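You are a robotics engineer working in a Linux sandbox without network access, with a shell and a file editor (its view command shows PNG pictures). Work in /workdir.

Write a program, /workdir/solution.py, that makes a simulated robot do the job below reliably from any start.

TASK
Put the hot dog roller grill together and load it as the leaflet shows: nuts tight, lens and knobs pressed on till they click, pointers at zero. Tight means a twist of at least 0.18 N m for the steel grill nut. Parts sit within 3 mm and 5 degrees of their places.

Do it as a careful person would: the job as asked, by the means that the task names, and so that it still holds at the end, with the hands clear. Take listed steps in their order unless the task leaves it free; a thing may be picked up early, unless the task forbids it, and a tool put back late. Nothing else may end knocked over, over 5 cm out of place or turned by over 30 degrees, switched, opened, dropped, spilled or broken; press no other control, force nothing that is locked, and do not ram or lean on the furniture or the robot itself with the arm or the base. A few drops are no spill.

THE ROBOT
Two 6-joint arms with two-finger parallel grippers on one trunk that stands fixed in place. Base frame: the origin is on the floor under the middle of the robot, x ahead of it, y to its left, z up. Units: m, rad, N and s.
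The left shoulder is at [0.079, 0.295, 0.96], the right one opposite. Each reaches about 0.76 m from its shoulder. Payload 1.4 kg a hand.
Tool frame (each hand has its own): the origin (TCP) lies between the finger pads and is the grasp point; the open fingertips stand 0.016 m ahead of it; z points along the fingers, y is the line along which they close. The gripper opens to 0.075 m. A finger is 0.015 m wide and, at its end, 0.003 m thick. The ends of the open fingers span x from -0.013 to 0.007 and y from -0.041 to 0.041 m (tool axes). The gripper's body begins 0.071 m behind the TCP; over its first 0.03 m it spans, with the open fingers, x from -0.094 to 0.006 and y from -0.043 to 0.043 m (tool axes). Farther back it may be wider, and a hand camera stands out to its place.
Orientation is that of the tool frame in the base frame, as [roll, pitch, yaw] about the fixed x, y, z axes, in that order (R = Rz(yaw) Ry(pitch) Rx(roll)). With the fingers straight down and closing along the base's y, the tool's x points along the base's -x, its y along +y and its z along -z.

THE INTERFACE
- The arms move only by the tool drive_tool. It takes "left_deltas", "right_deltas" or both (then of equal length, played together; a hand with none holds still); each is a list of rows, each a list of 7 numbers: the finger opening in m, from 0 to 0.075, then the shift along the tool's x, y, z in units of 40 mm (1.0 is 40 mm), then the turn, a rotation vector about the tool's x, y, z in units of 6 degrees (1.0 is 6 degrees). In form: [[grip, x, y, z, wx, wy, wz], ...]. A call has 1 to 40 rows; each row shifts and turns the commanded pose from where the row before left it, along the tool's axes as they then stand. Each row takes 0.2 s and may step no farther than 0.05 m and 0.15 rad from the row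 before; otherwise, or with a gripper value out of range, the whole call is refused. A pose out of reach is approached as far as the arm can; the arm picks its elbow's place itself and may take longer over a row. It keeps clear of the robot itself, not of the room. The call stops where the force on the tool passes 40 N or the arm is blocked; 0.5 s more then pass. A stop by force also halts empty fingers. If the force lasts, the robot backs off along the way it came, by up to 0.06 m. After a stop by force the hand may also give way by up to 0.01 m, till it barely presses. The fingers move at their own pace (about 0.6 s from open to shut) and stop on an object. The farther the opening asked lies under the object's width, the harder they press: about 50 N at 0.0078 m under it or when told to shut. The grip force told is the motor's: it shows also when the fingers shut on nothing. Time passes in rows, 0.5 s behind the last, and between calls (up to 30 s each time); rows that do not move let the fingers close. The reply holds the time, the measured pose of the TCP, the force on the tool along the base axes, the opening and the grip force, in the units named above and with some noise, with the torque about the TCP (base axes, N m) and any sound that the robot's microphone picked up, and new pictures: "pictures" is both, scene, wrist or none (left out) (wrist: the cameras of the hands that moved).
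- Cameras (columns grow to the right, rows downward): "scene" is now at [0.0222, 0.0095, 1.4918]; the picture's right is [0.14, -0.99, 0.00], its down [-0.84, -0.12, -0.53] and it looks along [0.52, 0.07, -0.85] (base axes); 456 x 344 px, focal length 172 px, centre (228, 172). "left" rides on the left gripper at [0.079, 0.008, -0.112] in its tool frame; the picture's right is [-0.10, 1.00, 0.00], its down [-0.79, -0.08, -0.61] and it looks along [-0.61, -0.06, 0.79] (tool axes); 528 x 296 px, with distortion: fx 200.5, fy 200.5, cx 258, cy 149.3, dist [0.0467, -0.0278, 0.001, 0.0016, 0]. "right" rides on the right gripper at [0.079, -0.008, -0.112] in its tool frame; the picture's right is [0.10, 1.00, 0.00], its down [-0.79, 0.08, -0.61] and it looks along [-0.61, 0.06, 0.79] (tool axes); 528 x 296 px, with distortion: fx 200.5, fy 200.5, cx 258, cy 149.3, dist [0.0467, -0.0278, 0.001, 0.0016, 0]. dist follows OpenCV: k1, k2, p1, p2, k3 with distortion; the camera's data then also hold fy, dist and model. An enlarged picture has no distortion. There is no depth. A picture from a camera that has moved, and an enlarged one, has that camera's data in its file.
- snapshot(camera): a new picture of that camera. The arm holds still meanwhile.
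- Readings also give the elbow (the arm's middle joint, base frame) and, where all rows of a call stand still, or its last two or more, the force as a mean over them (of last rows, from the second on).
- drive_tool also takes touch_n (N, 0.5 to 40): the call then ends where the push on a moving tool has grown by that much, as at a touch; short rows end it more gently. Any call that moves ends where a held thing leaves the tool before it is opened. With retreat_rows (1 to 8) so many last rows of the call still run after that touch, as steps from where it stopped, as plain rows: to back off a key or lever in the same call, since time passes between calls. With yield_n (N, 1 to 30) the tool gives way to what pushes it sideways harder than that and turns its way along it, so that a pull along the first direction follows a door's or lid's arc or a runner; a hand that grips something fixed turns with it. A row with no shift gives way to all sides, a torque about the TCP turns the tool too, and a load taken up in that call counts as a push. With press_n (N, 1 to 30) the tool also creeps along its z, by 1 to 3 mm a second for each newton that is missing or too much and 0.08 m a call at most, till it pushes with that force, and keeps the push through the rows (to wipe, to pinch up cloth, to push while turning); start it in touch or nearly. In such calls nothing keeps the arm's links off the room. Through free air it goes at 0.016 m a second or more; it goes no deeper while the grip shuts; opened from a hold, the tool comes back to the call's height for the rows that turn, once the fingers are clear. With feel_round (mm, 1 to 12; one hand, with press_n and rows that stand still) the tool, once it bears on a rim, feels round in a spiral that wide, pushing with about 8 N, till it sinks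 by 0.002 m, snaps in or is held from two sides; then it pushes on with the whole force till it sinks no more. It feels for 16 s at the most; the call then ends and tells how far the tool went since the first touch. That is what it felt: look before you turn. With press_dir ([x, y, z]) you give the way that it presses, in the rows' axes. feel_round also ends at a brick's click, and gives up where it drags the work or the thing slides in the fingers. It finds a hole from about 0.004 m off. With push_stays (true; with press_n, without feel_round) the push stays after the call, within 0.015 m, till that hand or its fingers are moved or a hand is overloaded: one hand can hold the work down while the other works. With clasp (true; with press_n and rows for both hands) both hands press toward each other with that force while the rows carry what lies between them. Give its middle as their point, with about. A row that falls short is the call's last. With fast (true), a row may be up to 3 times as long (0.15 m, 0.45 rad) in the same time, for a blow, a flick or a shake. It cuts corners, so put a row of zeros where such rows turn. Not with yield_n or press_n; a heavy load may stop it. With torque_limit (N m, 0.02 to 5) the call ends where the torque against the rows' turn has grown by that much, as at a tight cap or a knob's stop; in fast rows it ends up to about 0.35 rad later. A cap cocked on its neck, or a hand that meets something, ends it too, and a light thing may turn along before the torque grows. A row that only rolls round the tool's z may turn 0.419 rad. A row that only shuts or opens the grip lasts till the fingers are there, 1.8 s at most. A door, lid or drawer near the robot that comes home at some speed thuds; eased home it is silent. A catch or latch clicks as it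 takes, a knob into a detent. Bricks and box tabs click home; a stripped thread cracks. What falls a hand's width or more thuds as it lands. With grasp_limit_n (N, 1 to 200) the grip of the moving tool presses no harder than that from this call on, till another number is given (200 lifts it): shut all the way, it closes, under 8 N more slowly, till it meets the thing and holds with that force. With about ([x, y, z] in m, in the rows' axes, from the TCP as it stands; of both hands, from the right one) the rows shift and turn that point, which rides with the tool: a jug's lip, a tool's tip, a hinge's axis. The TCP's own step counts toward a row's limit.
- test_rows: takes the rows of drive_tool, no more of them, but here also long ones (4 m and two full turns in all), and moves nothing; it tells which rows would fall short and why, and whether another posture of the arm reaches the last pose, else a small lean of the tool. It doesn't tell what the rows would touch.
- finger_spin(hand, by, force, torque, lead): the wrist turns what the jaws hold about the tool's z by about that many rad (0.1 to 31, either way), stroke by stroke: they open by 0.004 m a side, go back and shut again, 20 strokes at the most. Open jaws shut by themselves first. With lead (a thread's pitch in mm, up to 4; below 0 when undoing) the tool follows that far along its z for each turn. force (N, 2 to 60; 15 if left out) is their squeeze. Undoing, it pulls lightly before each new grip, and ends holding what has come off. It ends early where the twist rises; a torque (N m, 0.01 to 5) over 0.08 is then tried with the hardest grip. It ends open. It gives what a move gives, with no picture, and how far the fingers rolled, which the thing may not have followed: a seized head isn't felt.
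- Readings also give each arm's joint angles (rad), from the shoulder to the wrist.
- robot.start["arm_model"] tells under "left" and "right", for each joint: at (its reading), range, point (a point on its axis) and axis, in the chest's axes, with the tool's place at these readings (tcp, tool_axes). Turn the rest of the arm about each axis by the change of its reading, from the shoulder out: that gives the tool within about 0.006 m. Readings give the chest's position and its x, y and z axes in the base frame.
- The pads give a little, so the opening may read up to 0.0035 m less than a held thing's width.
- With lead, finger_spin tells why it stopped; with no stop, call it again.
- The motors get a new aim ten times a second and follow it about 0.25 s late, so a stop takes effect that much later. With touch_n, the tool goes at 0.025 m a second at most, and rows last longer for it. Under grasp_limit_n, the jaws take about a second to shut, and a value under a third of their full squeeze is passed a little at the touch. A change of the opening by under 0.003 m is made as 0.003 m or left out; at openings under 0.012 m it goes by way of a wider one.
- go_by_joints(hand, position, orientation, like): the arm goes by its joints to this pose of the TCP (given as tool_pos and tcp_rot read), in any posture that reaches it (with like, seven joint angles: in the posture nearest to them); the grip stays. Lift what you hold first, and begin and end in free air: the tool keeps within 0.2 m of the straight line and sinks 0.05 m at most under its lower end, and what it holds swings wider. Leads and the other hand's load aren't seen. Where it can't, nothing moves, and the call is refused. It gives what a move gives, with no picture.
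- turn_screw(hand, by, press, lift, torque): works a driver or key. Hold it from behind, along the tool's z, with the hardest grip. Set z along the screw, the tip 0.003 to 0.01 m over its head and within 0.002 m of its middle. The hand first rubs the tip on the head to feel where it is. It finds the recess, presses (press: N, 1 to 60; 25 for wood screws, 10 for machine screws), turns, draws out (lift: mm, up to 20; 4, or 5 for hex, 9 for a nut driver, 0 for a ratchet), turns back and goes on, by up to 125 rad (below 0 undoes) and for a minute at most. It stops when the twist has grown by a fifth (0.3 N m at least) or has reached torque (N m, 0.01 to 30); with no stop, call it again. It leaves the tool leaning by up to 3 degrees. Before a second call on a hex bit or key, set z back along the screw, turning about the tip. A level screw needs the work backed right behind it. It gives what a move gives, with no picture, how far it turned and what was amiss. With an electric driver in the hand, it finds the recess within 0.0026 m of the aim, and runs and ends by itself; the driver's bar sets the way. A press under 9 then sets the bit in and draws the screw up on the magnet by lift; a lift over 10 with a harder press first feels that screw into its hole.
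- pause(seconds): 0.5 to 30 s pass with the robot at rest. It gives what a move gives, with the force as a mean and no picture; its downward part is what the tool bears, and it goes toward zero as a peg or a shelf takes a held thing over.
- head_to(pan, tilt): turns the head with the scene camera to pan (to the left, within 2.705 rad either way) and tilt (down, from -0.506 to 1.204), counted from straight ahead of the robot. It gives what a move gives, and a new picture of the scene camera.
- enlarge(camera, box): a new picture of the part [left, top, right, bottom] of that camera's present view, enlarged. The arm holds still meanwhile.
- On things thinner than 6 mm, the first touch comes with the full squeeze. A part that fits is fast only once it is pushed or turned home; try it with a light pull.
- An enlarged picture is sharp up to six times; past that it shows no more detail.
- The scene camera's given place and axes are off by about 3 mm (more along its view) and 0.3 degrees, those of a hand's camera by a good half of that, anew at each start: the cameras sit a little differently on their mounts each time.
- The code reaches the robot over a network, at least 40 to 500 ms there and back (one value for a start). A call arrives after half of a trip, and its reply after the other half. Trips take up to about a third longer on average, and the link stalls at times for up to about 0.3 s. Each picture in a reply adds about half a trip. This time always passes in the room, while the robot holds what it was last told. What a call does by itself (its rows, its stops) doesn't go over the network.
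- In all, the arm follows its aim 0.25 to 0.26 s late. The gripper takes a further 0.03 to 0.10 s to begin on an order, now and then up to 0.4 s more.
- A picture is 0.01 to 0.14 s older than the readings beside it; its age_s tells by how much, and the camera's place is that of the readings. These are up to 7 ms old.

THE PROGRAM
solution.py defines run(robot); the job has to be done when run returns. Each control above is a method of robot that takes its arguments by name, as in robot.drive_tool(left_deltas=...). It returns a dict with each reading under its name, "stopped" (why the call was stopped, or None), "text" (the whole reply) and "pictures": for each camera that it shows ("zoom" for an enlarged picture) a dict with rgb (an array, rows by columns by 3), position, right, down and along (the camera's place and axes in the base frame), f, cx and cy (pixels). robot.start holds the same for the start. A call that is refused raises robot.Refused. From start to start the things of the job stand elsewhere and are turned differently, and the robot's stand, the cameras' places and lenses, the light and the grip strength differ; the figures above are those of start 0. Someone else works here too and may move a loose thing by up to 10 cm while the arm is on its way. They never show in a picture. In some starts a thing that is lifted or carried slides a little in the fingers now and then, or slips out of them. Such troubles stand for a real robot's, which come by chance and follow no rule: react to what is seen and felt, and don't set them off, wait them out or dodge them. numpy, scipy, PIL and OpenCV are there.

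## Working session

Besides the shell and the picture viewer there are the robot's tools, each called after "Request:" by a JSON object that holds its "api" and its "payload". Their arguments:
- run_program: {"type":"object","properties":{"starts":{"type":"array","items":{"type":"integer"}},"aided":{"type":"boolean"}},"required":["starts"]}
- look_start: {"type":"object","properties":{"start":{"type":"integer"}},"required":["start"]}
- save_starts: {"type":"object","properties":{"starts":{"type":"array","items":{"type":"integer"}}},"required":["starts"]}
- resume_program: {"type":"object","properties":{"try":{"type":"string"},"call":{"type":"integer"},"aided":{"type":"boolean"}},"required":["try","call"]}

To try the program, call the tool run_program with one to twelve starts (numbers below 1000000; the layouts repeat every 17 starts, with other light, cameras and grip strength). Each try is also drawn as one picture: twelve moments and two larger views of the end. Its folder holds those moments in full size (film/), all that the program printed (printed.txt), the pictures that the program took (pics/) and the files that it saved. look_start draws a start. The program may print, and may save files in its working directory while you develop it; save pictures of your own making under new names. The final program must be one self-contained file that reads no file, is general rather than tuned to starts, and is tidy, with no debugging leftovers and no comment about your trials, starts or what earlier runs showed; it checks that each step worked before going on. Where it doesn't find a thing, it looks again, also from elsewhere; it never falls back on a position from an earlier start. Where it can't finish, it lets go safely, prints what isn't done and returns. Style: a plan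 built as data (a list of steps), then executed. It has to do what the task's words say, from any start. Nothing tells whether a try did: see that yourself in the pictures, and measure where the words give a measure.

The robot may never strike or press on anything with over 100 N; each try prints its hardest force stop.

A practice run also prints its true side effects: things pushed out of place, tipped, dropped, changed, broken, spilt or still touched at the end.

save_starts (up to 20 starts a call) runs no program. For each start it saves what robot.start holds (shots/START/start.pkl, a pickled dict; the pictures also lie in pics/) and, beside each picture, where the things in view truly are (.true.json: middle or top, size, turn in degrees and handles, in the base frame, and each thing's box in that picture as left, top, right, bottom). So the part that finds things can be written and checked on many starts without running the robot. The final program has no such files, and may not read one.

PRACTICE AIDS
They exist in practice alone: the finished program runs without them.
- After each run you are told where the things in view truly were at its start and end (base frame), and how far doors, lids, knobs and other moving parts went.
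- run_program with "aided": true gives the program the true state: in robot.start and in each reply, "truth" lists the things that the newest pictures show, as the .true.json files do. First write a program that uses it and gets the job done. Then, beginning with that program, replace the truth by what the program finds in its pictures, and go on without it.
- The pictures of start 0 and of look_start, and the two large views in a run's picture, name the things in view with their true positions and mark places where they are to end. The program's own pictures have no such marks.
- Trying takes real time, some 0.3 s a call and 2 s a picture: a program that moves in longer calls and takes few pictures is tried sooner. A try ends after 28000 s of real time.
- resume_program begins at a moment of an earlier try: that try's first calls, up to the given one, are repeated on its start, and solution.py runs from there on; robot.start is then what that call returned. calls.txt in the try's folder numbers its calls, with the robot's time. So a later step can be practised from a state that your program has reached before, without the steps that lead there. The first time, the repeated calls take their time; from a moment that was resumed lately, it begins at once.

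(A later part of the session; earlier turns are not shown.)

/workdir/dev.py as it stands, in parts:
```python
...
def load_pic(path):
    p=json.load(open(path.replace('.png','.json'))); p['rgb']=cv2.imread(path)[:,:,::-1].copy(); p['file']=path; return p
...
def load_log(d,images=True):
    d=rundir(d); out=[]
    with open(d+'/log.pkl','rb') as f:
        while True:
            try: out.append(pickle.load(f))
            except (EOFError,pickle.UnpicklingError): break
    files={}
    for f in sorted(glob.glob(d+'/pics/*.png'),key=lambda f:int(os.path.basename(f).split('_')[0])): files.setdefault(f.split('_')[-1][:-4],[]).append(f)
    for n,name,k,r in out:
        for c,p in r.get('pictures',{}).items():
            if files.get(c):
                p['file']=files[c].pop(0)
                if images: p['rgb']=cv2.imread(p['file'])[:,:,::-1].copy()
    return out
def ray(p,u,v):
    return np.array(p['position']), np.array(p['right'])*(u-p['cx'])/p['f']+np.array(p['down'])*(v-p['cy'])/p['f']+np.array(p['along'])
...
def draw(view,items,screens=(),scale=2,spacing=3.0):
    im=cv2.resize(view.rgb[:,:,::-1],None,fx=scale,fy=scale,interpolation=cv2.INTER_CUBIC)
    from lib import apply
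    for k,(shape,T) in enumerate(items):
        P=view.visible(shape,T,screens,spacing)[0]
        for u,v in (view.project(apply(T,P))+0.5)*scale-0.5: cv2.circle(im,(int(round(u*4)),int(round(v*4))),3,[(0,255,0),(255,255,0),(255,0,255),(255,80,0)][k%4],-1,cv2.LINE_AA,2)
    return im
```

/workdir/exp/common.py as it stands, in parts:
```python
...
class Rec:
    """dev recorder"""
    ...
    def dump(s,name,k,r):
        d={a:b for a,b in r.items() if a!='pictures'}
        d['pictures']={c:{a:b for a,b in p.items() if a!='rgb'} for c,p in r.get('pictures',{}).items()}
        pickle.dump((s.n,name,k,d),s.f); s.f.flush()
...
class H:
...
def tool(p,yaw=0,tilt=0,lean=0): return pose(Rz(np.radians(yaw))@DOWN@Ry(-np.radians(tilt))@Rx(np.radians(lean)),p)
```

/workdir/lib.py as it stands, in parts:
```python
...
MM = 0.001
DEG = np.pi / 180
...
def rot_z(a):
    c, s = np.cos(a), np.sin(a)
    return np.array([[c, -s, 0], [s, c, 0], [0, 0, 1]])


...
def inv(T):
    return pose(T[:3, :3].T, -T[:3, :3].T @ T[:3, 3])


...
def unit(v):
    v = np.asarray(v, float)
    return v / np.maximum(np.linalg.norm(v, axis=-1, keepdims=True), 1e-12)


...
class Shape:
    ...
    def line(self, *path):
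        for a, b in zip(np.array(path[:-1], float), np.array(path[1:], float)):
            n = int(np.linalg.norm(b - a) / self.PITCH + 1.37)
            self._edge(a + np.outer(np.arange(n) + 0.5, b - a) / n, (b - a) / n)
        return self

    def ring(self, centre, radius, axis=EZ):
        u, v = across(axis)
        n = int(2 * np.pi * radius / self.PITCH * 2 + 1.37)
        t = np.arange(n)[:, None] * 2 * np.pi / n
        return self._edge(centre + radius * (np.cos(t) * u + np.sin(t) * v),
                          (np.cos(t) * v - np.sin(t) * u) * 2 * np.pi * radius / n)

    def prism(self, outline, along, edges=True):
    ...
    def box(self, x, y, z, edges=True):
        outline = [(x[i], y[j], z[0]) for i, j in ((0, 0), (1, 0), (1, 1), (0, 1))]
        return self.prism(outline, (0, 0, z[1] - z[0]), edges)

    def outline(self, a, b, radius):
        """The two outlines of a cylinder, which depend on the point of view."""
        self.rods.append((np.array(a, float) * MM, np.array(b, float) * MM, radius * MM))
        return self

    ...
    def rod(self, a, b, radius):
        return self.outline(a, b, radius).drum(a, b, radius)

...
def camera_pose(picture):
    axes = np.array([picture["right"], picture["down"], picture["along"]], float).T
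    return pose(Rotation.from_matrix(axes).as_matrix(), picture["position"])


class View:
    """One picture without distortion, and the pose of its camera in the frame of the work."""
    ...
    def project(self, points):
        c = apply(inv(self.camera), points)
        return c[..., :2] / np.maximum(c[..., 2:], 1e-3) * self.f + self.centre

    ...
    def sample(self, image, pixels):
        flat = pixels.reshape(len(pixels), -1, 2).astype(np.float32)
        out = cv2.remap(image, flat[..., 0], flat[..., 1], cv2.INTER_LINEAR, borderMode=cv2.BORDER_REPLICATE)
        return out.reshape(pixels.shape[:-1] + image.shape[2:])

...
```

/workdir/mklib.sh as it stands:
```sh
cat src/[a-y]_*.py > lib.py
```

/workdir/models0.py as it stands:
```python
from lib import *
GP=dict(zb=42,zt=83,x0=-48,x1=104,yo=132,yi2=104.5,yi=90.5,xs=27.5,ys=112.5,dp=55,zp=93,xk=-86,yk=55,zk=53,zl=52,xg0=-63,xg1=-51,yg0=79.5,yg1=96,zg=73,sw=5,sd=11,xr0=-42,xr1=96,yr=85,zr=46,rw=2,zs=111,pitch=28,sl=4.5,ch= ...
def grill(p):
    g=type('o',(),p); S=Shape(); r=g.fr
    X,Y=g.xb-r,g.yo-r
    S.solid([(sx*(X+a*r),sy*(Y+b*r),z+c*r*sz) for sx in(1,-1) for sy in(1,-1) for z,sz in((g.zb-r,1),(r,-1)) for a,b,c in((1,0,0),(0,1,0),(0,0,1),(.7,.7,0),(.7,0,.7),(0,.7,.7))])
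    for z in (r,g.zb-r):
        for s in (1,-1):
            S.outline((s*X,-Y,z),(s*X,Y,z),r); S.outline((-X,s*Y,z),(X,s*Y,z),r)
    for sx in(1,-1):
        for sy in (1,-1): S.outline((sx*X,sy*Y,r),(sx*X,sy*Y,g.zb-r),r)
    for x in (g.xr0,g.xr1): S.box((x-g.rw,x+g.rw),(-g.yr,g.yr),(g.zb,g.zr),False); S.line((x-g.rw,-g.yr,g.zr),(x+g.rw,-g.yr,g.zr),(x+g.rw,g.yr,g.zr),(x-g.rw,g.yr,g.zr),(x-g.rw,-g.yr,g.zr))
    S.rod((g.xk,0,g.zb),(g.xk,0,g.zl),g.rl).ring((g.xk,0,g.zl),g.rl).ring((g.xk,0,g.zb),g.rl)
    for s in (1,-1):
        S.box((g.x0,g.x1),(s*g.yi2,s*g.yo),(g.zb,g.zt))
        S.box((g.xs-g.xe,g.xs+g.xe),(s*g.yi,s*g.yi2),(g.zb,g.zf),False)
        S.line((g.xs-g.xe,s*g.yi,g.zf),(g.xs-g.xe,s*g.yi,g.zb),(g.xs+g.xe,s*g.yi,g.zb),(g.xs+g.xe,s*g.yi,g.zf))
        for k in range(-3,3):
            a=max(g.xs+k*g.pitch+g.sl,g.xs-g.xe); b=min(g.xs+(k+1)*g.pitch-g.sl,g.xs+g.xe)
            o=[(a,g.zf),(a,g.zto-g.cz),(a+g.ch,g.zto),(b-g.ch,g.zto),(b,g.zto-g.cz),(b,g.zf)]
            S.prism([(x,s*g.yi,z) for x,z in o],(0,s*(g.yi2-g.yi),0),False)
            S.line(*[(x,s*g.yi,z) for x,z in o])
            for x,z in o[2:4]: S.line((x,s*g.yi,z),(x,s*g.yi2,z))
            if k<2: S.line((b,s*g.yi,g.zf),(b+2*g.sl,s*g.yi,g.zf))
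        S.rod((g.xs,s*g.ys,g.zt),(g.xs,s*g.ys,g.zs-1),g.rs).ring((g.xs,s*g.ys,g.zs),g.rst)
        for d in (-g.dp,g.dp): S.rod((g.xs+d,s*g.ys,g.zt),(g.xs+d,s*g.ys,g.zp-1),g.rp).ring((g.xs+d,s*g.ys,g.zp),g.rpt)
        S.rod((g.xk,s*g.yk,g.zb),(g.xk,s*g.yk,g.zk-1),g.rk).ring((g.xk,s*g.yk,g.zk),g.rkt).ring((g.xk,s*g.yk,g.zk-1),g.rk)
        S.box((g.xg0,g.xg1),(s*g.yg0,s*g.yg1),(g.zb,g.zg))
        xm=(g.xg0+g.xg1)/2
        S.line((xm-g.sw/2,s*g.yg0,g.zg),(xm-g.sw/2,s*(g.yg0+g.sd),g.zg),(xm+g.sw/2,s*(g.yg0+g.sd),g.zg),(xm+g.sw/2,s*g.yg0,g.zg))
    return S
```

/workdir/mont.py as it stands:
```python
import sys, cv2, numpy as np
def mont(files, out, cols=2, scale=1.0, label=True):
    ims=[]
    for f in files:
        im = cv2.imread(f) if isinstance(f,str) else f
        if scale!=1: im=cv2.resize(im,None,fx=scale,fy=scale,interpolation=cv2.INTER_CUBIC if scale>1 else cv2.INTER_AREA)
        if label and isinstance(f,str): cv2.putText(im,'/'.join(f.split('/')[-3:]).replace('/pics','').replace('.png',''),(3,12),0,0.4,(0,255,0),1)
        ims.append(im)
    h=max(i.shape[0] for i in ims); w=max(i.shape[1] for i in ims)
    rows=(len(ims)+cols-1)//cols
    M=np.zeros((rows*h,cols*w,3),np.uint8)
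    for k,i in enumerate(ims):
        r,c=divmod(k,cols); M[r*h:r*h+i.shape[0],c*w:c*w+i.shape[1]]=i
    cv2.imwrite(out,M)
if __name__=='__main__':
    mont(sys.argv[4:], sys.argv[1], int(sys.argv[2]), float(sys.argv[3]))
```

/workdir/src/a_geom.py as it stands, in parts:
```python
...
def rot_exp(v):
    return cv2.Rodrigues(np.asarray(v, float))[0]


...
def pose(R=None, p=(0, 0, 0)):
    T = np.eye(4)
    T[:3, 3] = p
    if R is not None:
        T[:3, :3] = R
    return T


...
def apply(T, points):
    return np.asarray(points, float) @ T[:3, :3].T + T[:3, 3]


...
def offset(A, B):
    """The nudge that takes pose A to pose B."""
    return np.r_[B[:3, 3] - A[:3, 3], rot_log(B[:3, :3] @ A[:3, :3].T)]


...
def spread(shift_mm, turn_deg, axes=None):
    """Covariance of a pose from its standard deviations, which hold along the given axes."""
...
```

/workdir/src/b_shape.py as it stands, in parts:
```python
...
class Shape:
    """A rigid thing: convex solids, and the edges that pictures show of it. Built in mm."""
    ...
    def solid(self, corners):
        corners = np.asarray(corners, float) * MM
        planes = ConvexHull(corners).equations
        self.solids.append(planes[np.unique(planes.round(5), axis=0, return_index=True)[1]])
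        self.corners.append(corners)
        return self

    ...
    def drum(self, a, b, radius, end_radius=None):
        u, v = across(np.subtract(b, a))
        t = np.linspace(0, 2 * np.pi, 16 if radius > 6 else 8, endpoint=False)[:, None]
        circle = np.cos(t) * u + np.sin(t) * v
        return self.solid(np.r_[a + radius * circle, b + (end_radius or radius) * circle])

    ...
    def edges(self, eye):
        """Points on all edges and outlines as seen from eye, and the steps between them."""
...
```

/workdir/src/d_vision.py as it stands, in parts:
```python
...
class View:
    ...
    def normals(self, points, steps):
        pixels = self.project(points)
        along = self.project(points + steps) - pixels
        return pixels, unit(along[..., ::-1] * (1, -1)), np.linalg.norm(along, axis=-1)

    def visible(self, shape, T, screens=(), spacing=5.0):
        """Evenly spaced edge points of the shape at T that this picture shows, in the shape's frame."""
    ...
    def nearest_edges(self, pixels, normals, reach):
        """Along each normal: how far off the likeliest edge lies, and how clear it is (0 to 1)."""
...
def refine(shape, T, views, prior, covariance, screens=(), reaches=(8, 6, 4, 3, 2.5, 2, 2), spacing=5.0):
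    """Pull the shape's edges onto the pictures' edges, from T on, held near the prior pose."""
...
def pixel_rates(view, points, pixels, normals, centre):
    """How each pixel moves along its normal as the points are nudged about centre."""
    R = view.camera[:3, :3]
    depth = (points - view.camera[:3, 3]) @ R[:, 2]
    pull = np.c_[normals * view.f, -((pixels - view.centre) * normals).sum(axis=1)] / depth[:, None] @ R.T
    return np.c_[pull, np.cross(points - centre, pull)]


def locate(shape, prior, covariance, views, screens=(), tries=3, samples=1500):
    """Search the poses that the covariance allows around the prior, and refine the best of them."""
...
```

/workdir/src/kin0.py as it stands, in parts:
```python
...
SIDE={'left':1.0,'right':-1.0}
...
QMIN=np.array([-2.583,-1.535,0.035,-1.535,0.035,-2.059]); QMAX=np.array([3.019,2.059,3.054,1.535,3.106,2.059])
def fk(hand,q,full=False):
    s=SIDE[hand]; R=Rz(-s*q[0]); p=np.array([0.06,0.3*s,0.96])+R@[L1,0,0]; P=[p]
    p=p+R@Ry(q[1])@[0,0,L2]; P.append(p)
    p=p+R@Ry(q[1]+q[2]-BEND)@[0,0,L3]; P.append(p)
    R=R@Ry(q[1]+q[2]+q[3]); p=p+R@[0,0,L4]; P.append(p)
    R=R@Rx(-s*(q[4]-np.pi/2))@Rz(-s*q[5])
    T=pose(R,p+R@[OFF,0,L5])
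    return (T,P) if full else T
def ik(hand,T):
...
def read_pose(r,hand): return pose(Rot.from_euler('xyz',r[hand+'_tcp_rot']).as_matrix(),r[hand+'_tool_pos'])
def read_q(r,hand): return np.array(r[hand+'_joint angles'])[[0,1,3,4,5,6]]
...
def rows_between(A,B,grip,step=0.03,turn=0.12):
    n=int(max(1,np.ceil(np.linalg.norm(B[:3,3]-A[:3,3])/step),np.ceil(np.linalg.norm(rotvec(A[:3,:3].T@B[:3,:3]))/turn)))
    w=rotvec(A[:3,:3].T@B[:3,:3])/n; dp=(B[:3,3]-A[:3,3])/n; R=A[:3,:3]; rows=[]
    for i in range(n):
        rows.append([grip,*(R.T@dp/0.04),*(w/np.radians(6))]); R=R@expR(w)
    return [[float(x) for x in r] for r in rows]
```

View /workdir/v/a.png

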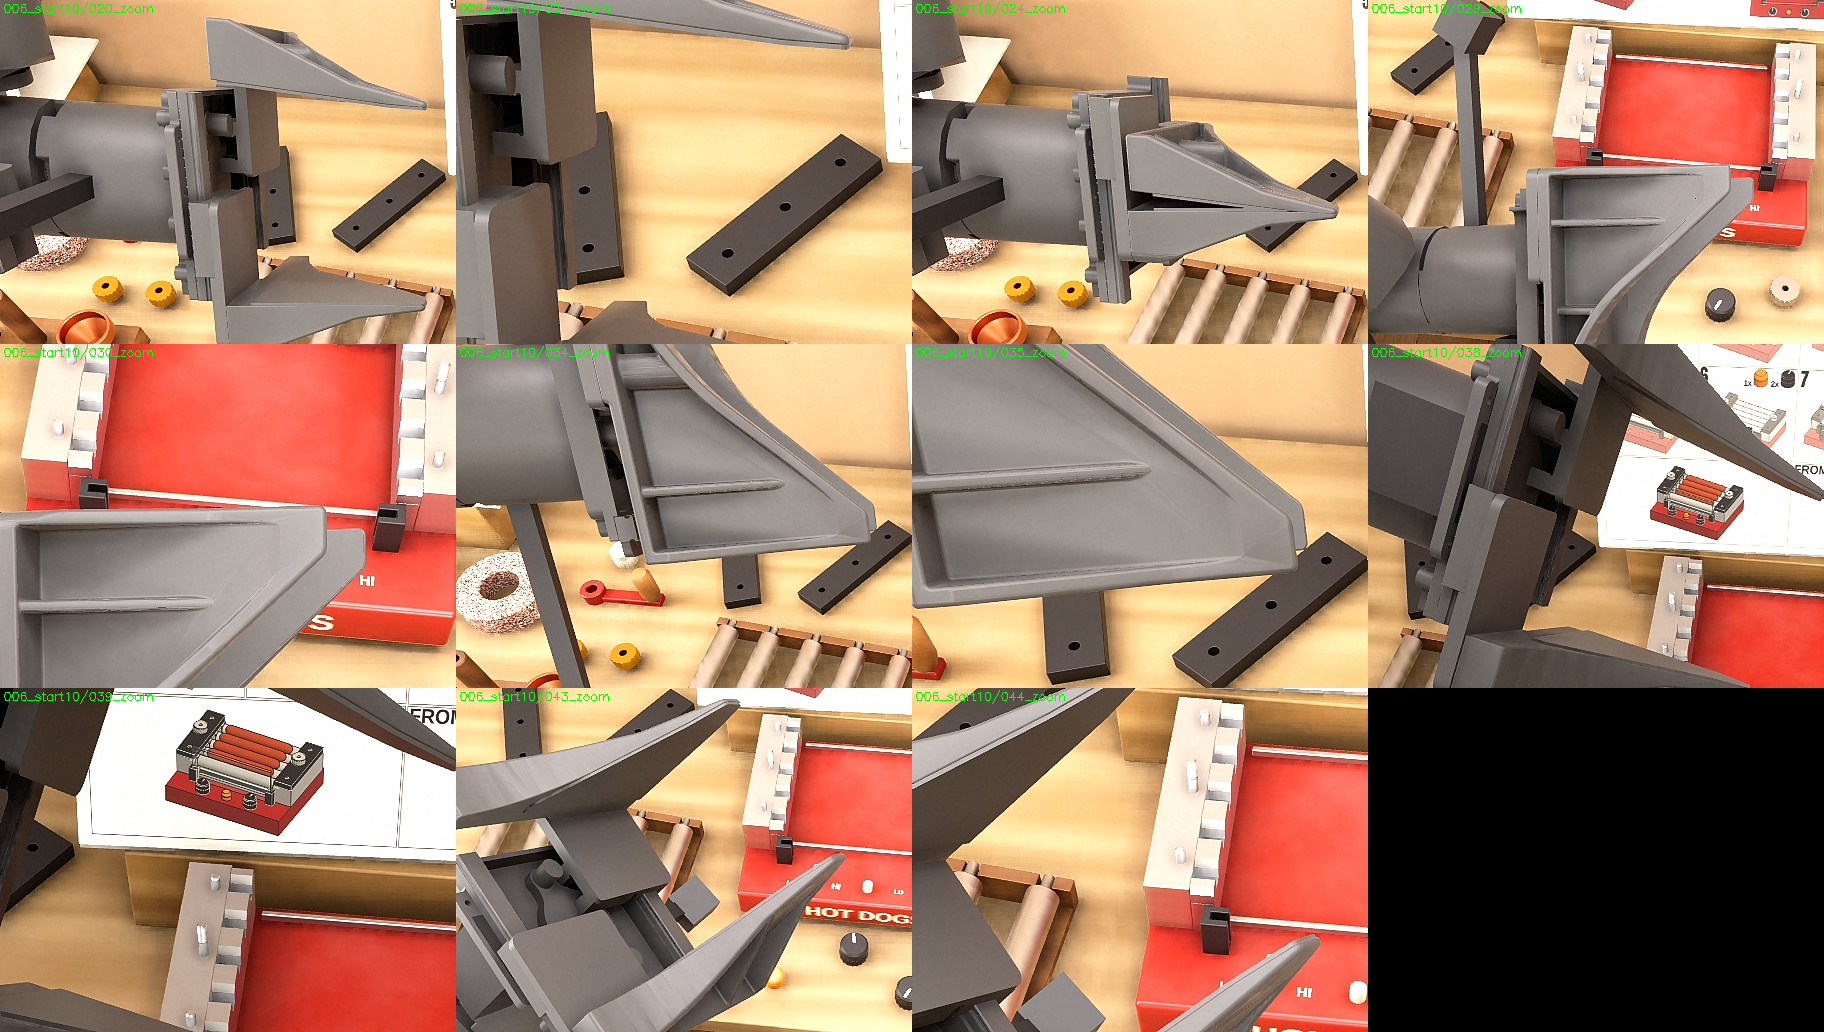

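View /workdir/v/b.png

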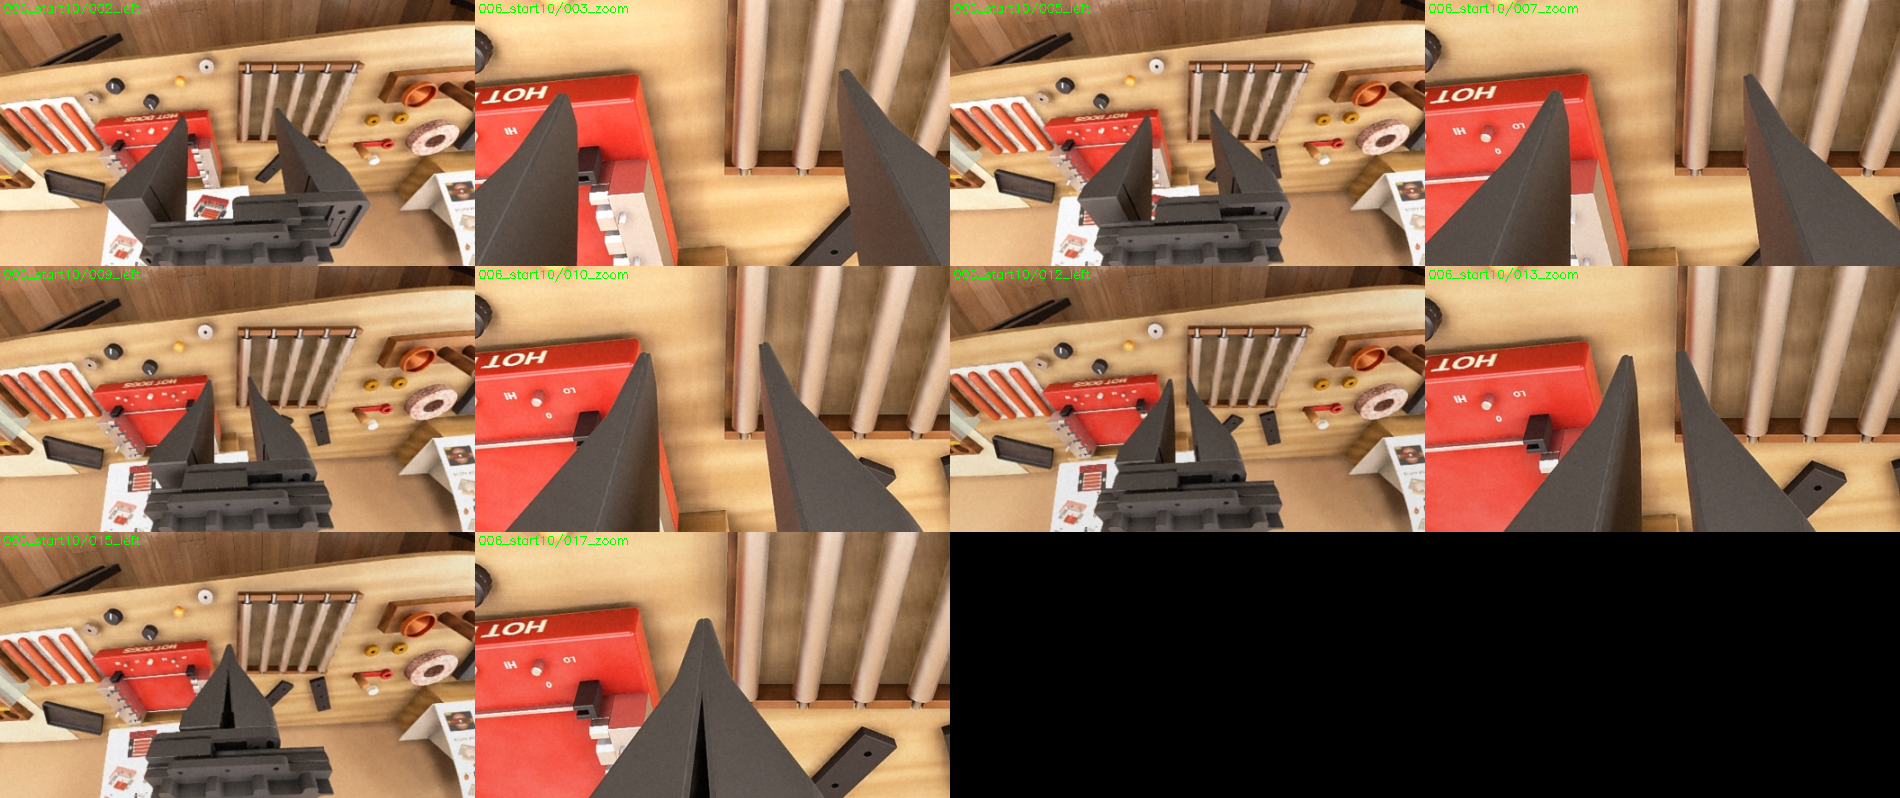

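```bash
cd /workdir; python3 - <<'EOF'
from dev import *
from lib import *
sys.path.insert(0,'src'); import kin0
L=load_log(6); T=None; ims=[]
for n,name,k,r in L:
    if 'left_tool_pos' in r: T=kin0.read_pose(r,'left')
    p=r['pictures'].get('zoom')
    if not p: continue
    f=os.path.basename(p['file'])[:3]
    spec={'020':(0,.007),'021':(0,.007),'024':(0,.007),'034':(1,-.045),'035':(1,-.041),'029':(1,.045),'030':(1,.041)}.get(f)
    if f=='003': print(inv(T)@camera_pose(p))
    if not spec or f in('021','030'): continue
    v=View(p,inv(T)@camera_pose(p)); ax,val=spec
    s=3.0; zs=np.arange(-200,30,1/s)*MM; us=(np.arange(-75,75,1/s) if ax==0 else np.arange(-110,110,1/s))*MM
    if f=='035': s=8.; zs=np.arange(-55,30,1/s)*MM; us=np.arange(-60,20,1/s)*MM
    U,Z=np.meshgrid(us,zs,indexing='ij'); P=np.stack([np.full_like(U,val),U,Z],-1) if ax==0 else np.stack([U,np.full_like(U,val),Z],-1)
    im=v.sample(v.rgb[:,:,::-1].copy(),v.project(P)).copy()
    for z in range(-200,31,10):
        x=int((z*MM-zs[0])/MM*s); cv2.line(im,(x,0),(x,2000),(0,255,0) if z%50==0 else (0,140,0),1); 
        if z%20==0: cv2.putText(im,str(z),(x+1,10),0,.35,(0,0,255),1)
    for u in range(-110,111,10):
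        y=int((u*MM-us[0])/MM*s); cv2.line(im,(0,y),(2000,y),(0,255,0) if u%50==0 else (0,140,0),1); cv2.putText(im,str(u),(0,y-1),0,.35,(0,0,255),1)
    ims.append(im)
mont(ims,'v/a.png',3,0.9)
EOF
```

```text
[[-0.0976 -0.7863 -0.6101  0.0793]
 [ 0.9952 -0.0763 -0.0609  0.0079]
 [ 0.0013 -0.6132  0.79   -0.1122]
 [ 0.      0.      0.      1.    ]]
```

View /workdir/v/a.png

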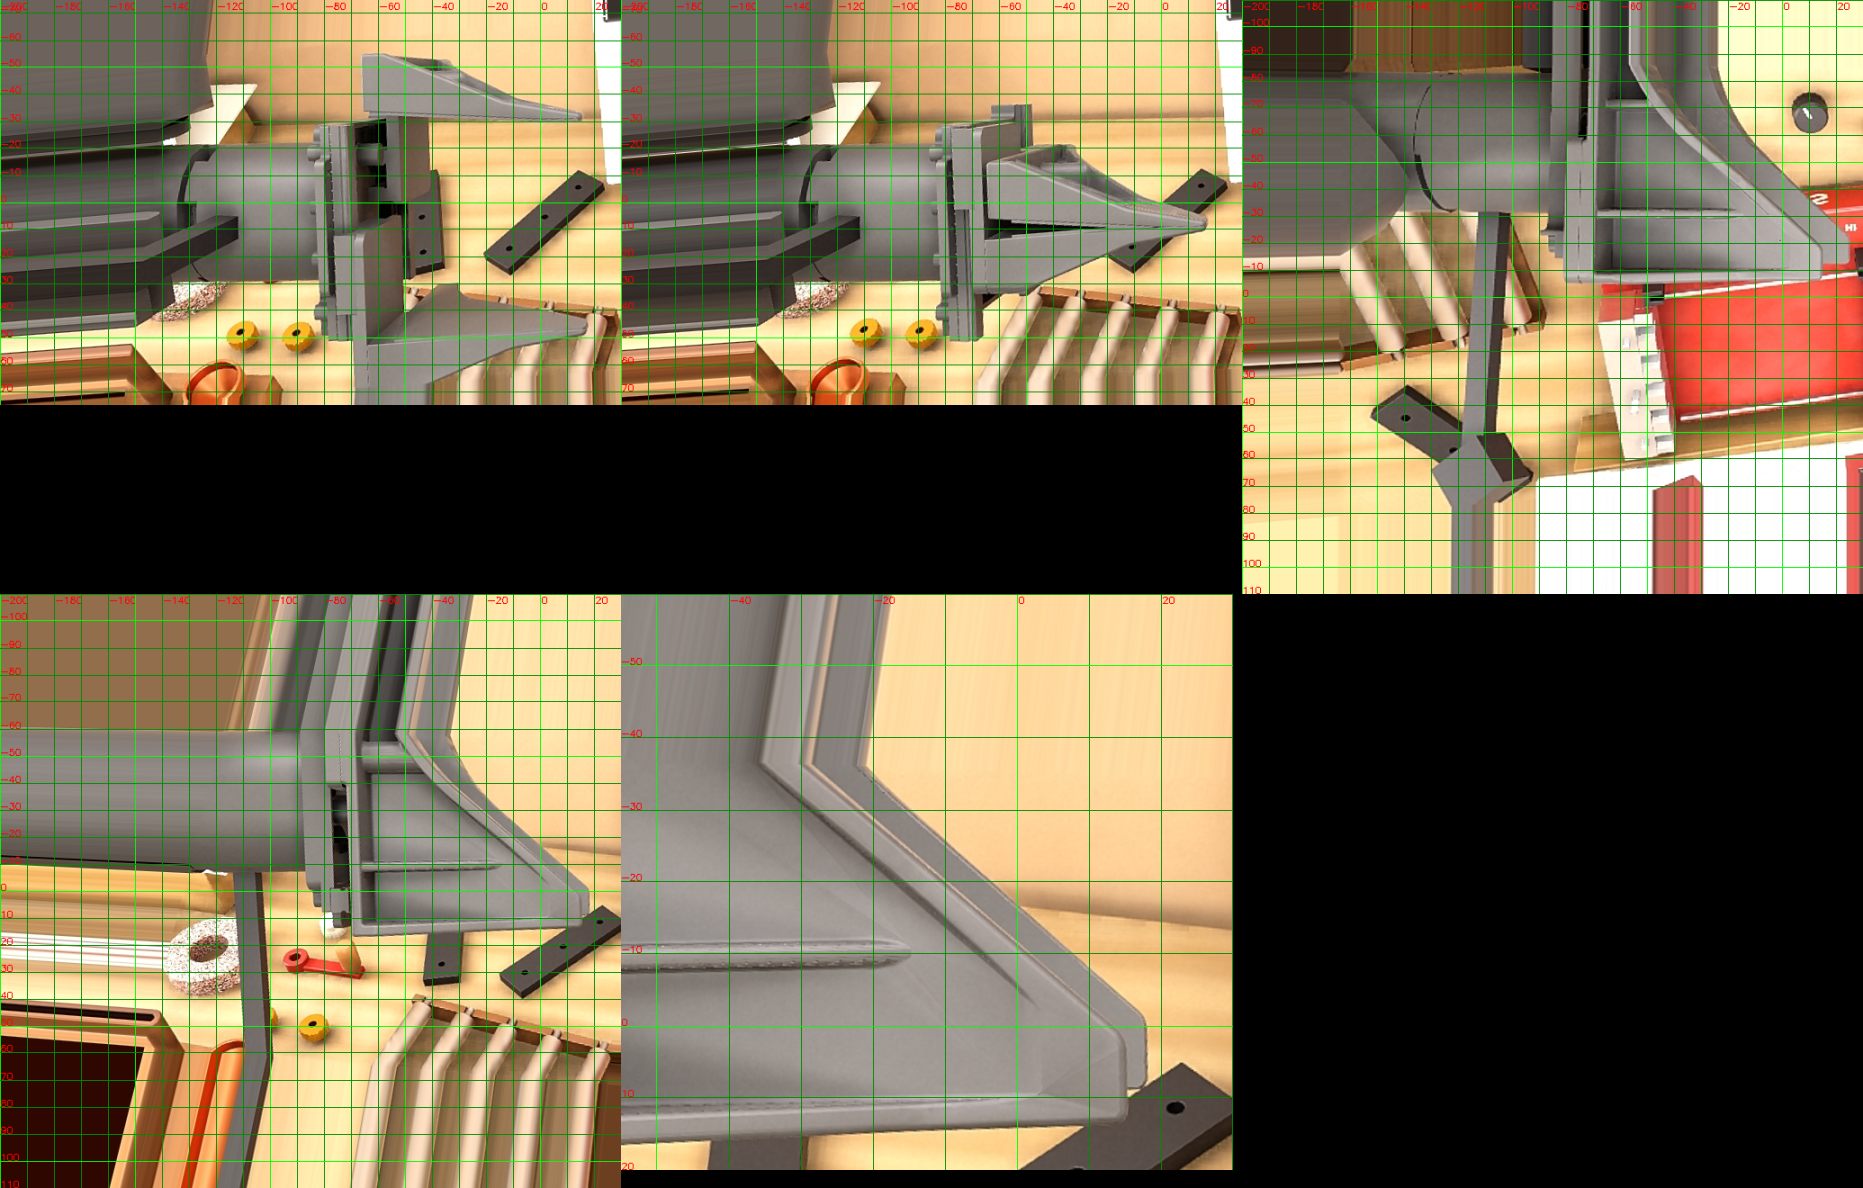

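```bash
cd /workdir; cat >> models0.py <<'EOF'

def gripper(opening):
    S=Shape(); h=opening/MM/2
    cuts=[(16,-6.5,0,3.2),(0,-20,0,5.5),(-15,-33,0.5,8.5),(-40,-58,1.7,16.5),(-56,-94,2.5,23),(-72,-94,3,25)]
    for s in (1,-1):
        for a,b in zip(cuts,cuts[1:]):
            S.solid([(x,s*(h+y),z) for z,back,y0,y1 in (a,b) for x in (back,7) for y in (y0,y1)])
    S.box((-94,7),(-43,43),(-88,-68),False).drum((-43.7,0,-88),(-43.7,0,-200),30)
    return S
EOF
cat >> dev.py <<'EOF'
def shape_fit(make,P0,free,data,iters=6,reach=(4,3,2.5,2,2,2),prior=2.0,fixed_pose=False,verbose=True,pcov=None):
    """data: list of dict(views,T,screens). joint refinement of parameters and poses"""
    import lib
    from lib import apply,inv,pixel_rates,nudged,refine,spread
    P=dict(P0)
    for it in range(iters):
        S=make(P); Sd=[make({**P,k:P[k]+1e-3}) for k in free]; H=np.eye(len(free))/prior**2; g=-np.array([P[k]-P0[k] for k in free])/prior**2; sh=[]
        r=reach[min(it,len(reach)-1)]
        for d in data:
            cov=d.get('cov',spread(20,10)); fit=refine(S,d['T'],d['views'],d.get('prior',d['T']),cov,d['screens'],(r+1,r,r)); T=d['T']=fit.T; d['share']=fit.share; sh.append(fit.share)
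            Js=[];es=[];ws=[]
            for v in d['views']:
                pts,st,keep=v.visible(S,T,d['screens'],4.0)
                if not len(pts): continue
                eye=apply(inv(T),v.camera[:3,3]); W=apply(T,pts); px,n,_=v.normals(W,st@T[:3,:3].T); e,c=v.nearest_edges(px,n,r)
                Jp=pixel_rates(v,W,px,n,T[:3,3]); cols=[]; n0=len(S.edges(eye)[0])
                for s in Sd:
                    q=s.edges(eye)[0]
                    cols.append(((q[keep]-pts)@T[:3,:3].T*Jp[:,:3]).sum(1)/1e-3 if len(q)==n0 else np.zeros(len(keep)))
                Js.append(np.c_[np.array(cols).T,Jp]); es.append(e); ws.append(c/(1+(e/(.4*r))**2)**2)
            if not Js: continue
            J=np.concatenate(Js); e=np.concatenate(es); w=np.concatenate(ws); A=J.T@(J*w[:,None]); b=J.T@(w*e); m=len(free)
            Ci=np.linalg.inv(A[m:,m:]+np.linalg.inv(cov)); b2=b[m:]-np.linalg.inv(cov)@lib.offset(d.get('prior',T),T)
            H+=A[:m,:m]-A[:m,m:]@Ci@A[m:,:m]; g+=b[:m]-A[:m,m:]@Ci@b2
        dx=np.linalg.solve(H,g)*1.3
        for k,x in zip(free,dx): P[k]+=x
        if verbose and it in(0,iters-1): print(it,'share',np.mean(sh).round(3),'max step',np.abs(dx).max().round(2))
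    sd=np.sqrt(np.diag(np.linalg.inv(H)))
    if verbose: print(' '.join(f'{k}={P[k]:.2f}'+(f'({s:.2f})' if s>0.15 else '') for k,s in zip(free,sd)))
    return P
def stations(L,hand):
    """group hand pictures by arm pose"""
    sys.path.insert(0,'/workdir/src'); import kin0, lib
    out=[]
    for n,name,k,r in L:
        if hand+'_tool_pos' in r and (hand+'_deltas' in k or n==0):
            out.append(dict(tool=kin0.read_pose(r,hand),q=kin0.read_q(r,hand),open=r[hand+'_gripper_width'],views=[],reply=r))
        for c,p in r['pictures'].items():
            if c==hand or (c=='zoom' and k['camera']==hand):
                v=lib.View(p); v.file=p['file']; v.wide=c!='zoom'; out[-1]['views'].append(v)
    return [s for s in out if s['views']]
EOF
sed -i 's/for z,sz in((g.zb-r,1),(r,-1))/for z,sz in((g.zb-r,1),(g.z0+r,-1))/; s/for z in (r,g.zb-r):/for z in (g.z0+r,g.zb-r):/; s/S.outline((sx\*X,sy\*Y,r),/S.outline((sx*X,sy*Y,g.z0+r),/; s/GP=dict(zb=42,/GP=dict(z0=5,zb=42,/' models0.py
cat > fitgrill.py <<'EOF'
from dev import *
from models0 import *
S=grill(GP); G=pose(None,(.42,-.335,.74)); c=np.array([.40,-.335,.83])
pr=pose(rot_exp(-np.radians([0.2,3,3.9])),c)@pose(None,-c)@G
data=[]
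for st in stations(load_log(5),'right')[1:7]:
    st['screens']=[(gripper(st['open']),st['tool'],2*MM)]
    fit=locate(S,pr,spread(5,1.5),st['views'][:2],st['screens']); st['T']=fit.T; st['views']=st['views'][1:]; data.append(st); print(round(fit.share,2),end=' ')
v=View(load_pic('runs/003_start0/pics/005_zoom.png')); data.append(dict(views=[v],screens=[],T=locate(S,pose(None,(.57,.015,.74)),spread(4,.3),[v]).T))
free=[k for k in GP if k not in('yo','zs','xb')]
P=shape_fit(grill,GP,free,data,14,(8,8,6,6,5,4,4,3,3,2.5))
pickle.dump(P,open('gp.pkl','wb')); S=grill(P)
print([round(d['share'],2) for d in data], offset(pose(None,(.57,.015,.74)),data[-1]['T'])*[1e3,1e3,1e3,57,57,57])
mont([draw(d['views'][k],[(S,d['T'])],d['screens'],1.2,5) for d,k in ((data[0],3),(data[1],0),(data[1],2),(data[1],1),(data[3],2),(data[3],1),(data[4],2),(data[4],3),(data[5],1))],'v/a.png',3)
EOF
time python3 fitgrill.py
```

```text
0.53 0.55 0.62 0.47 0.52 0.58 0 share 0.48 max step 1.63
13 share 0.802 max step 0.05
z0=7.09 zb=45.35 zt=84.44 x0=-49.49 x1=102.27 yi2=104.19 yi=90.08 xs=26.30 ys=112.22 dp=55.05 zp=94.89 xk=-87.72 yk=55.01 zk=56.91 zl=54.03(0.16) xg0=-66.49 xg1=-53.08 yg0=80.29 yg1=95.84 zg=74.76 sw=5.42 sd=10.68 xr0=-42.66 xr1=95.35 yr=85.08 zr=50.28 rw=1.96 pitch=30.01 sl=4.62 ch=2.93 cz=5.04 zf=71.69 zto=85.00 xe=76.01 rp=2.97 rs=2.98 rk=4.03 rl=5.07 fr=4.34 rkt=3.04 rpt=1.97 rst=1.97
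[np.float64(0.81), np.float64(0.78), np.float64(0.86), np.float64(0.77), np.float64(0.83), np.float64(0.81), np.float64(0.74)] [ 2.7163 -1.5965 -2.8675 -0.2913 -0.1181  0.0735]
real	0m43.605s
user	0m51.800s
sys	0m0.661s
```

View /workdir/v/a.png

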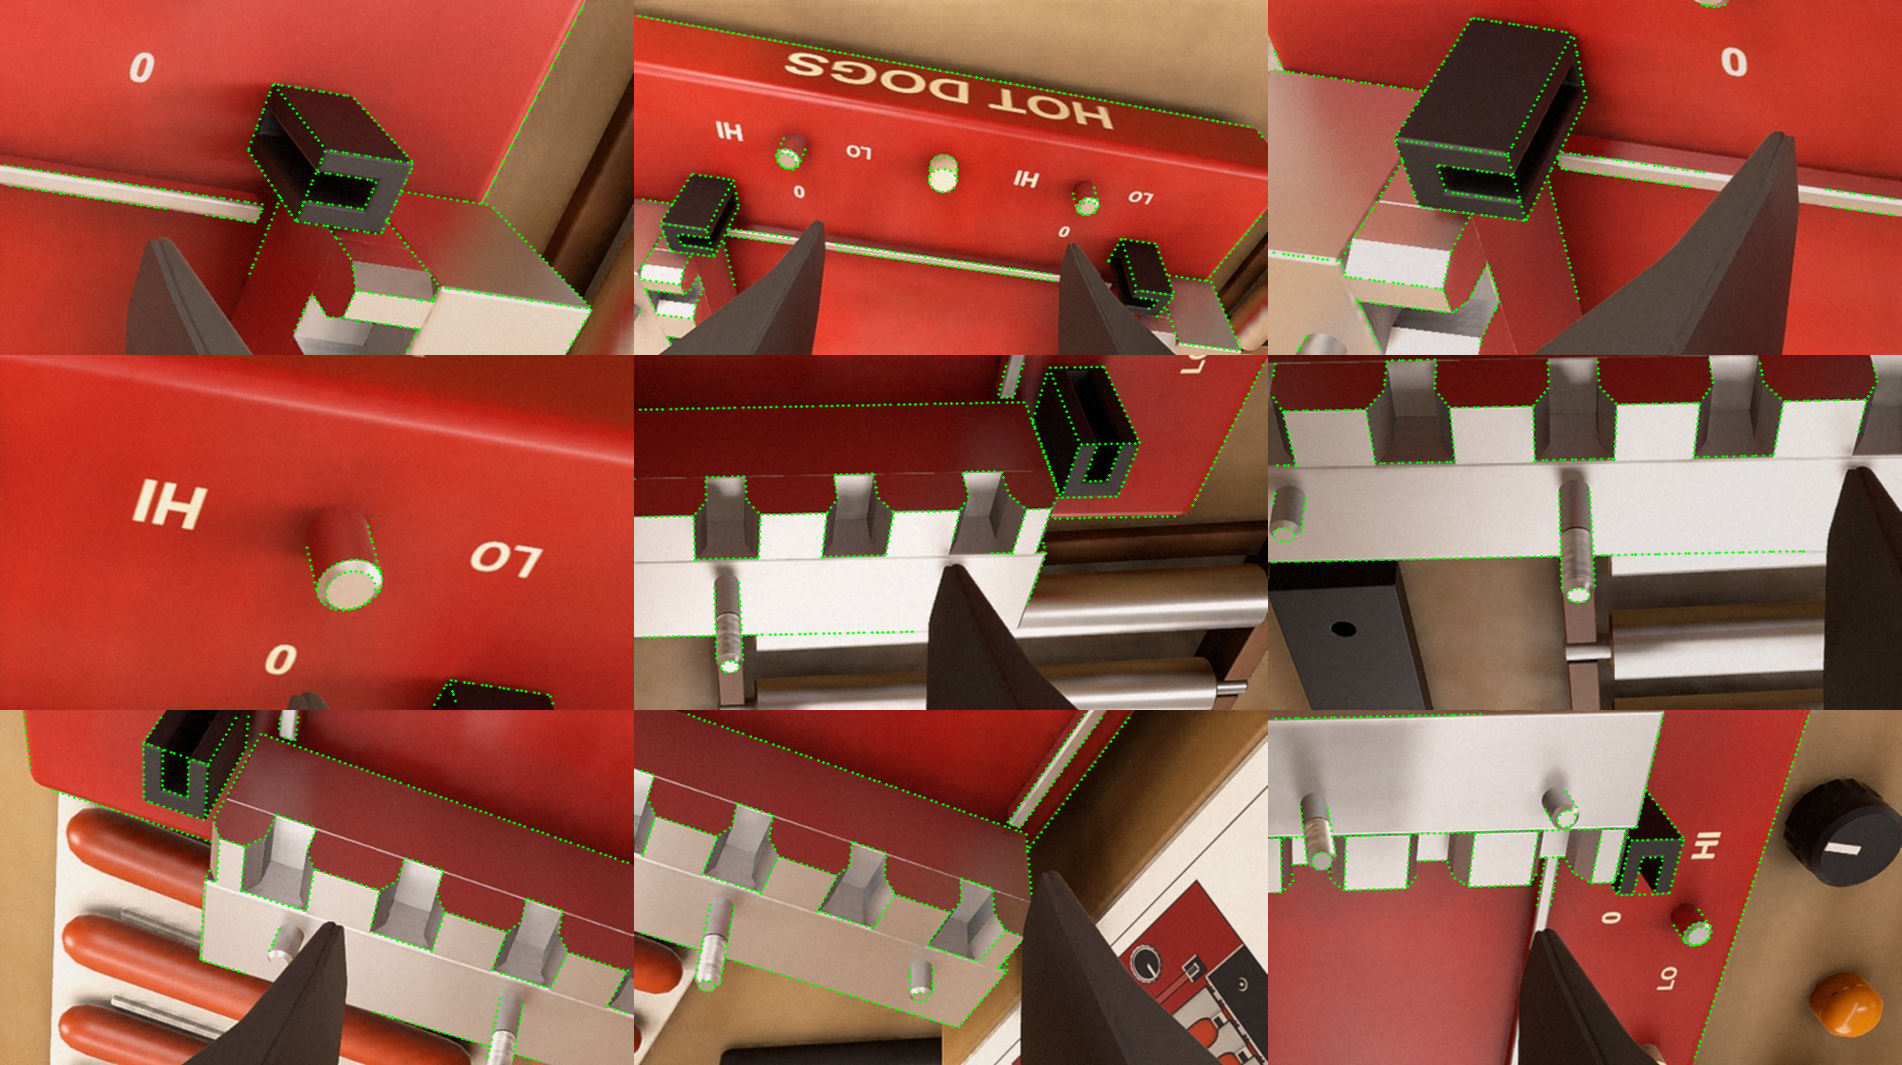

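```bash
cd /workdir; cat > src/c_kit.py <<'EOF'
# ---------------------------------------------------------------- the kit (mm; x away from the user, y to the left)

BED_X, DECK_Z, WALL_Z, AXLE_Z = 26.5, 45, 85, 76
SLOT_XS = BED_X + 30 * np.arange(-2, 3)
STUD_Y, STUD_Z, PIN_X = 112, 111, 55
SHAFT_X, SHAFT_Y, SHAFT_Z, LAMP_Z = -87.5, 55, 57, 54
BRACKET_X, BRACKET_Z = -59.5, 75
SIGNS = (1, -1)


def grill_shape():
    s = Shape()
    r = 4
    x, y, heights = 107.5 - r, 132 - r, (6 + r, DECK_Z - r)
    s.solid([(i * (x + a * r), j * (y + b * r), z + k * c * r)
             for i in SIGNS for j in SIGNS for z, k in zip(heights, (-1, 1))
             for a, b, c in ((1, 0, 0), (0, 1, 0), (0, 0, 1), (.7, .7, 0), (.7, 0, .7), (0, .7, .7))])
    for i, z in itertools.product(SIGNS, heights):
        s.outline((i * x, -y, z), (i * x, y, z), r).outline((-x, i * y, z), (x, i * y, z), r)
    for i, j in itertools.product(SIGNS, SIGNS):
        s.outline((i * x, j * y, heights[0]), (i * x, j * y, heights[1]), r)
    lamp = (SHAFT_X, 0, DECK_Z), (SHAFT_X, 0, LAMP_Z)
    s.rod(*lamp, 5).ring(lamp[0], 5).ring(lamp[1], 5)
    for j in SIGNS:
        a, b = BED_X + j * 67, BED_X + j * 71
        s.box((a, b), (-85, 85), (DECK_Z, 50), False)
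        s.line((a, -85, 50), (b, -85, 50), (b, 85, 50), (a, 85, 50), (a, -85, 50))
        a, b = BED_X - 76, BED_X + 76
        s.box((a, b), (j * 104.1, j * 132), (DECK_Z, WALL_Z - 0.3))
        s.box((a, b), (j * 90, j * 104.1), (DECK_Z, 72), False)
        s.line((a, j * 90, 72), (a, j * 90, DECK_Z), (b, j * 90, DECK_Z), (b, j * 90, 72))
        for k in range(-3, 3):
            p, q = max(BED_X + 30 * k + 4.6, a), min(BED_X + 30 * k + 25.4, b)
            tooth = [(p, 72), (p, 80), (p + 3, WALL_Z), (q - 3, WALL_Z), (q, 80), (q, 72)]
            face = [(u, j * 90, w) for u, w in tooth]
            s.prism(face, (0, j * 14, 0), False).line(*face, *[(q + 9.2, j * 90, 72)] * (k < 2))
            for u, w in tooth[2:4]:
                s.line((u, j * 90, w), (u, j * 104, w))
        for u, top in ((BED_X, STUD_Z), (BED_X - PIN_X, 95), (BED_X + PIN_X, 95)):
            s.rod((u, j * STUD_Y, WALL_Z), (u, j * STUD_Y, top - 1), 3).ring((u, j * STUD_Y, top), 2)
        foot, neck, top = ((SHAFT_X, j * SHAFT_Y, z) for z in (DECK_Z, SHAFT_Z - 1, SHAFT_Z))
        s.rod(foot, neck, 4).ring(neck, 4).ring(top, 3)
        s.box((BRACKET_X - 6.7, BRACKET_X + 6.7), (j * 80.2, j * 95.8), (DECK_Z, BRACKET_Z - 0.2))
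        s.line(*[(BRACKET_X + u, j * v, BRACKET_Z - 0.2) for u, v in ((-2.7, 80), (-2.7, 91), (2.7, 91), (2.7, 80))])
    return s


def gripper_shape(opening):
    s = Shape()
    half = opening / MM / 2
    cuts = [(16, -6.5, 0, 3.2), (0, -20, 0, 5.5), (-15, -33, 0.5, 8.5), (-40, -58, 1.7, 16.5),
            (-56, -94, 2.5, 23), (-72, -94, 3, 25)]
    for j, piece in itertools.product(SIGNS, zip(cuts, cuts[1:])):
        s.solid([(x, j * (half + y), z) for z, back, inner, outer in piece for x in (back, 7) for y in (inner, outer)])
    return s.box((-94, 7), (-43, 43), (-88, -68), False).drum((-43.7, 0, -88), (-43.7, 0, -200), 30)


EOF
sh mklib.sh; python3 - <<'EOF'
from dev import *
from lib import *
def S(x,y): return (x/1.7,y/1.7)
obs={'TL':[('runs/003_start0/pics/001_zoom.png',S(63,46),0),('shots/5/pics/000_scene.png',(166,51.5),5),('shots/2/pics/000_scene.png',(618-456,31),2),('shots/15/pics/000_scene.png',(1054-912,1077-1032),15)],
'TR':[('runs/003_start0/pics/002_zoom.png',S(598,109),0),('shots/5/pics/000_scene.png',(270,23),5),('shots/2/pics/000_scene.png',(735-456,20),2),('shots/15/pics/000_scene.png',(1165-912,1043-1032),15)],
'BL':[('runs/003_start0/pics/003_zoom.png',S(62,467),0),('shots/5/pics/000_scene.png',(194,136),5),('shots/15/pics/000_scene.png',(1093-912,1165-1032),15)],
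'BR':[('runs/003_start0/pics/004_zoom.png',S(450,542),0),('shots/15/pics/000_scene.png',(1176-912,1120-1032),15)]}
G={0:(.57,.015,0),5:(.42,-.335,0),2:(.463,.343,45),15:(.407,-.34,5)}
for k,o in obs.items():
    A=np.zeros((3,3)); b=np.zeros(3); rs=[]
    for f,uv,s in o:
        T=inv(pose(rot_z(G[s][2]*DEG),(*G[s][:2],.74))); p,d=ray(load_pic(f),*uv); p=apply(T,p); d=unit(T[:3,:3]@d); M=np.eye(3)-np.outer(d,d); A+=M; b+=M@p; rs.append((M,p))
    x=np.linalg.solve(A,b); print(k,x*1000,[round(np.linalg.norm(M@(x-p))*1000,1) for M,p in rs])
EOF
```

```text
TL [250.2644 202.33   351.9752] [np.float64(8.6), np.float64(5.6), np.float64(9.0), np.float64(23.0)]
TR [ 249.7318 -203.7704  344.4636] [np.float64(1.0), np.float64(7.6), np.float64(1.0), np.float64(6.8)]
BL [121.4501 207.5374  76.3512] [np.float64(4.3), np.float64(18.2), np.float64(22.5)]
BR [ 130.5926 -215.2012   82.1881] [np.float64(12.5), np.float64(12.5)]
```

```bash
cd /workdir; cat > exp/e4.py <<'EOF'
def jmove(A,q1,g=None,**k):
    q0=ik(A.h,A.cmd); n=int(np.abs(q1-q0).max()/0.1)+1; rows=[]; T=A.cmd
    if g is not None: A.g=g
    for i in range(1,n+1):
        U=fk(A.h,q0+(q1-q0)*i/n); rows+=rows_between(T,U,A.g,0.048,0.148); T=U
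    for i in range(0,len(rows),40):
        A.last=A.r.drive_tool(**{A.h+'_deltas':rows[i:i+40]},**(k if i+40>=len(rows) else {}))
        if A.last['stopped']: print(A.last['stopped'])
    A.cmd=T
def run(robot):
    robot=Rec(robot); rng=np.random.default_rng(0); t0=time.time()
    g=[t for t in robot.start['truth'] if t['name']=='roller grill'][0]; G=pose(rot_z((g['yaw']+90)*DEG),(*g['centre'][:2],.74))
    S=grill_shape(); gr=gripper_shape(.075); GP=np.r_[np.concatenate(gr.corners),[[.095,0,-.105]]]
    def ok(T):
        P=apply(inv(G)@T,GP); return P[:,2].min()>0.135 and (P[:,0]-0.125-(P[:,2]-0.078)*0.46).max()<-0.03
    arms={h:H(robot,h) for h in SIDE}
    park=np.array([-1.0,-0.3,2.0,1.4,1.57,0])
    for h in SIDE: jmove(arms[h],park)
    for h,A in arms.items():
        sg=SIDE[h]; C=pose(np.array([[-0.097*sg,-0.787,-0.609],[0.995,-0.077*sg,-0.06*sg],[0,-0.612,0.791]]),[0.079,0.008*sg,-0.112])
        for n in range(22):
            for i in range(20000):
                T=tool(apply(G,rng.uniform([-.28,-.25,.14],[.08,.25,.27])),rng.uniform(-140,140),rng.uniform(-10,50),rng.uniform(-35,35)); q=ik(h,T)
                if q is None or np.min([q-QMIN,QMAX-q])<0.1 or q[2]<0.5 or not ok(T): continue
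                c=apply(inv(T@C)@G,[[0,0,.06]])[0]
                if abs(c[0]/c[2])>0.5 or not -0.5<c[1]/c[2]<0.05 or c[2]<0: continue
                q0=ik(h,A.cmd)
                if all(ok(fk(h,q0+(q-q0)*t)) for t in np.linspace(0,1,12)): break
            else: continue
            jmove(A,q,pictures='wrist')
            if n==5:
                for j in (0,5,4,3):
                    for d in (0.03,0,-0.03,0):
                        jmove(A,q+np.eye(6)[j]*d,pictures='wrist')
        q0=ik(h,A.cmd); jmove(A,np.r_[q0[0],park[1:]]); jmove(A,park)
    robot.snapshot(camera='scene'); print('rt',time.time()-t0)
EOF
cat src/kin0.py lib.py exp/common.py exp/e4.py > solution.py
```

```text
(no output)
```

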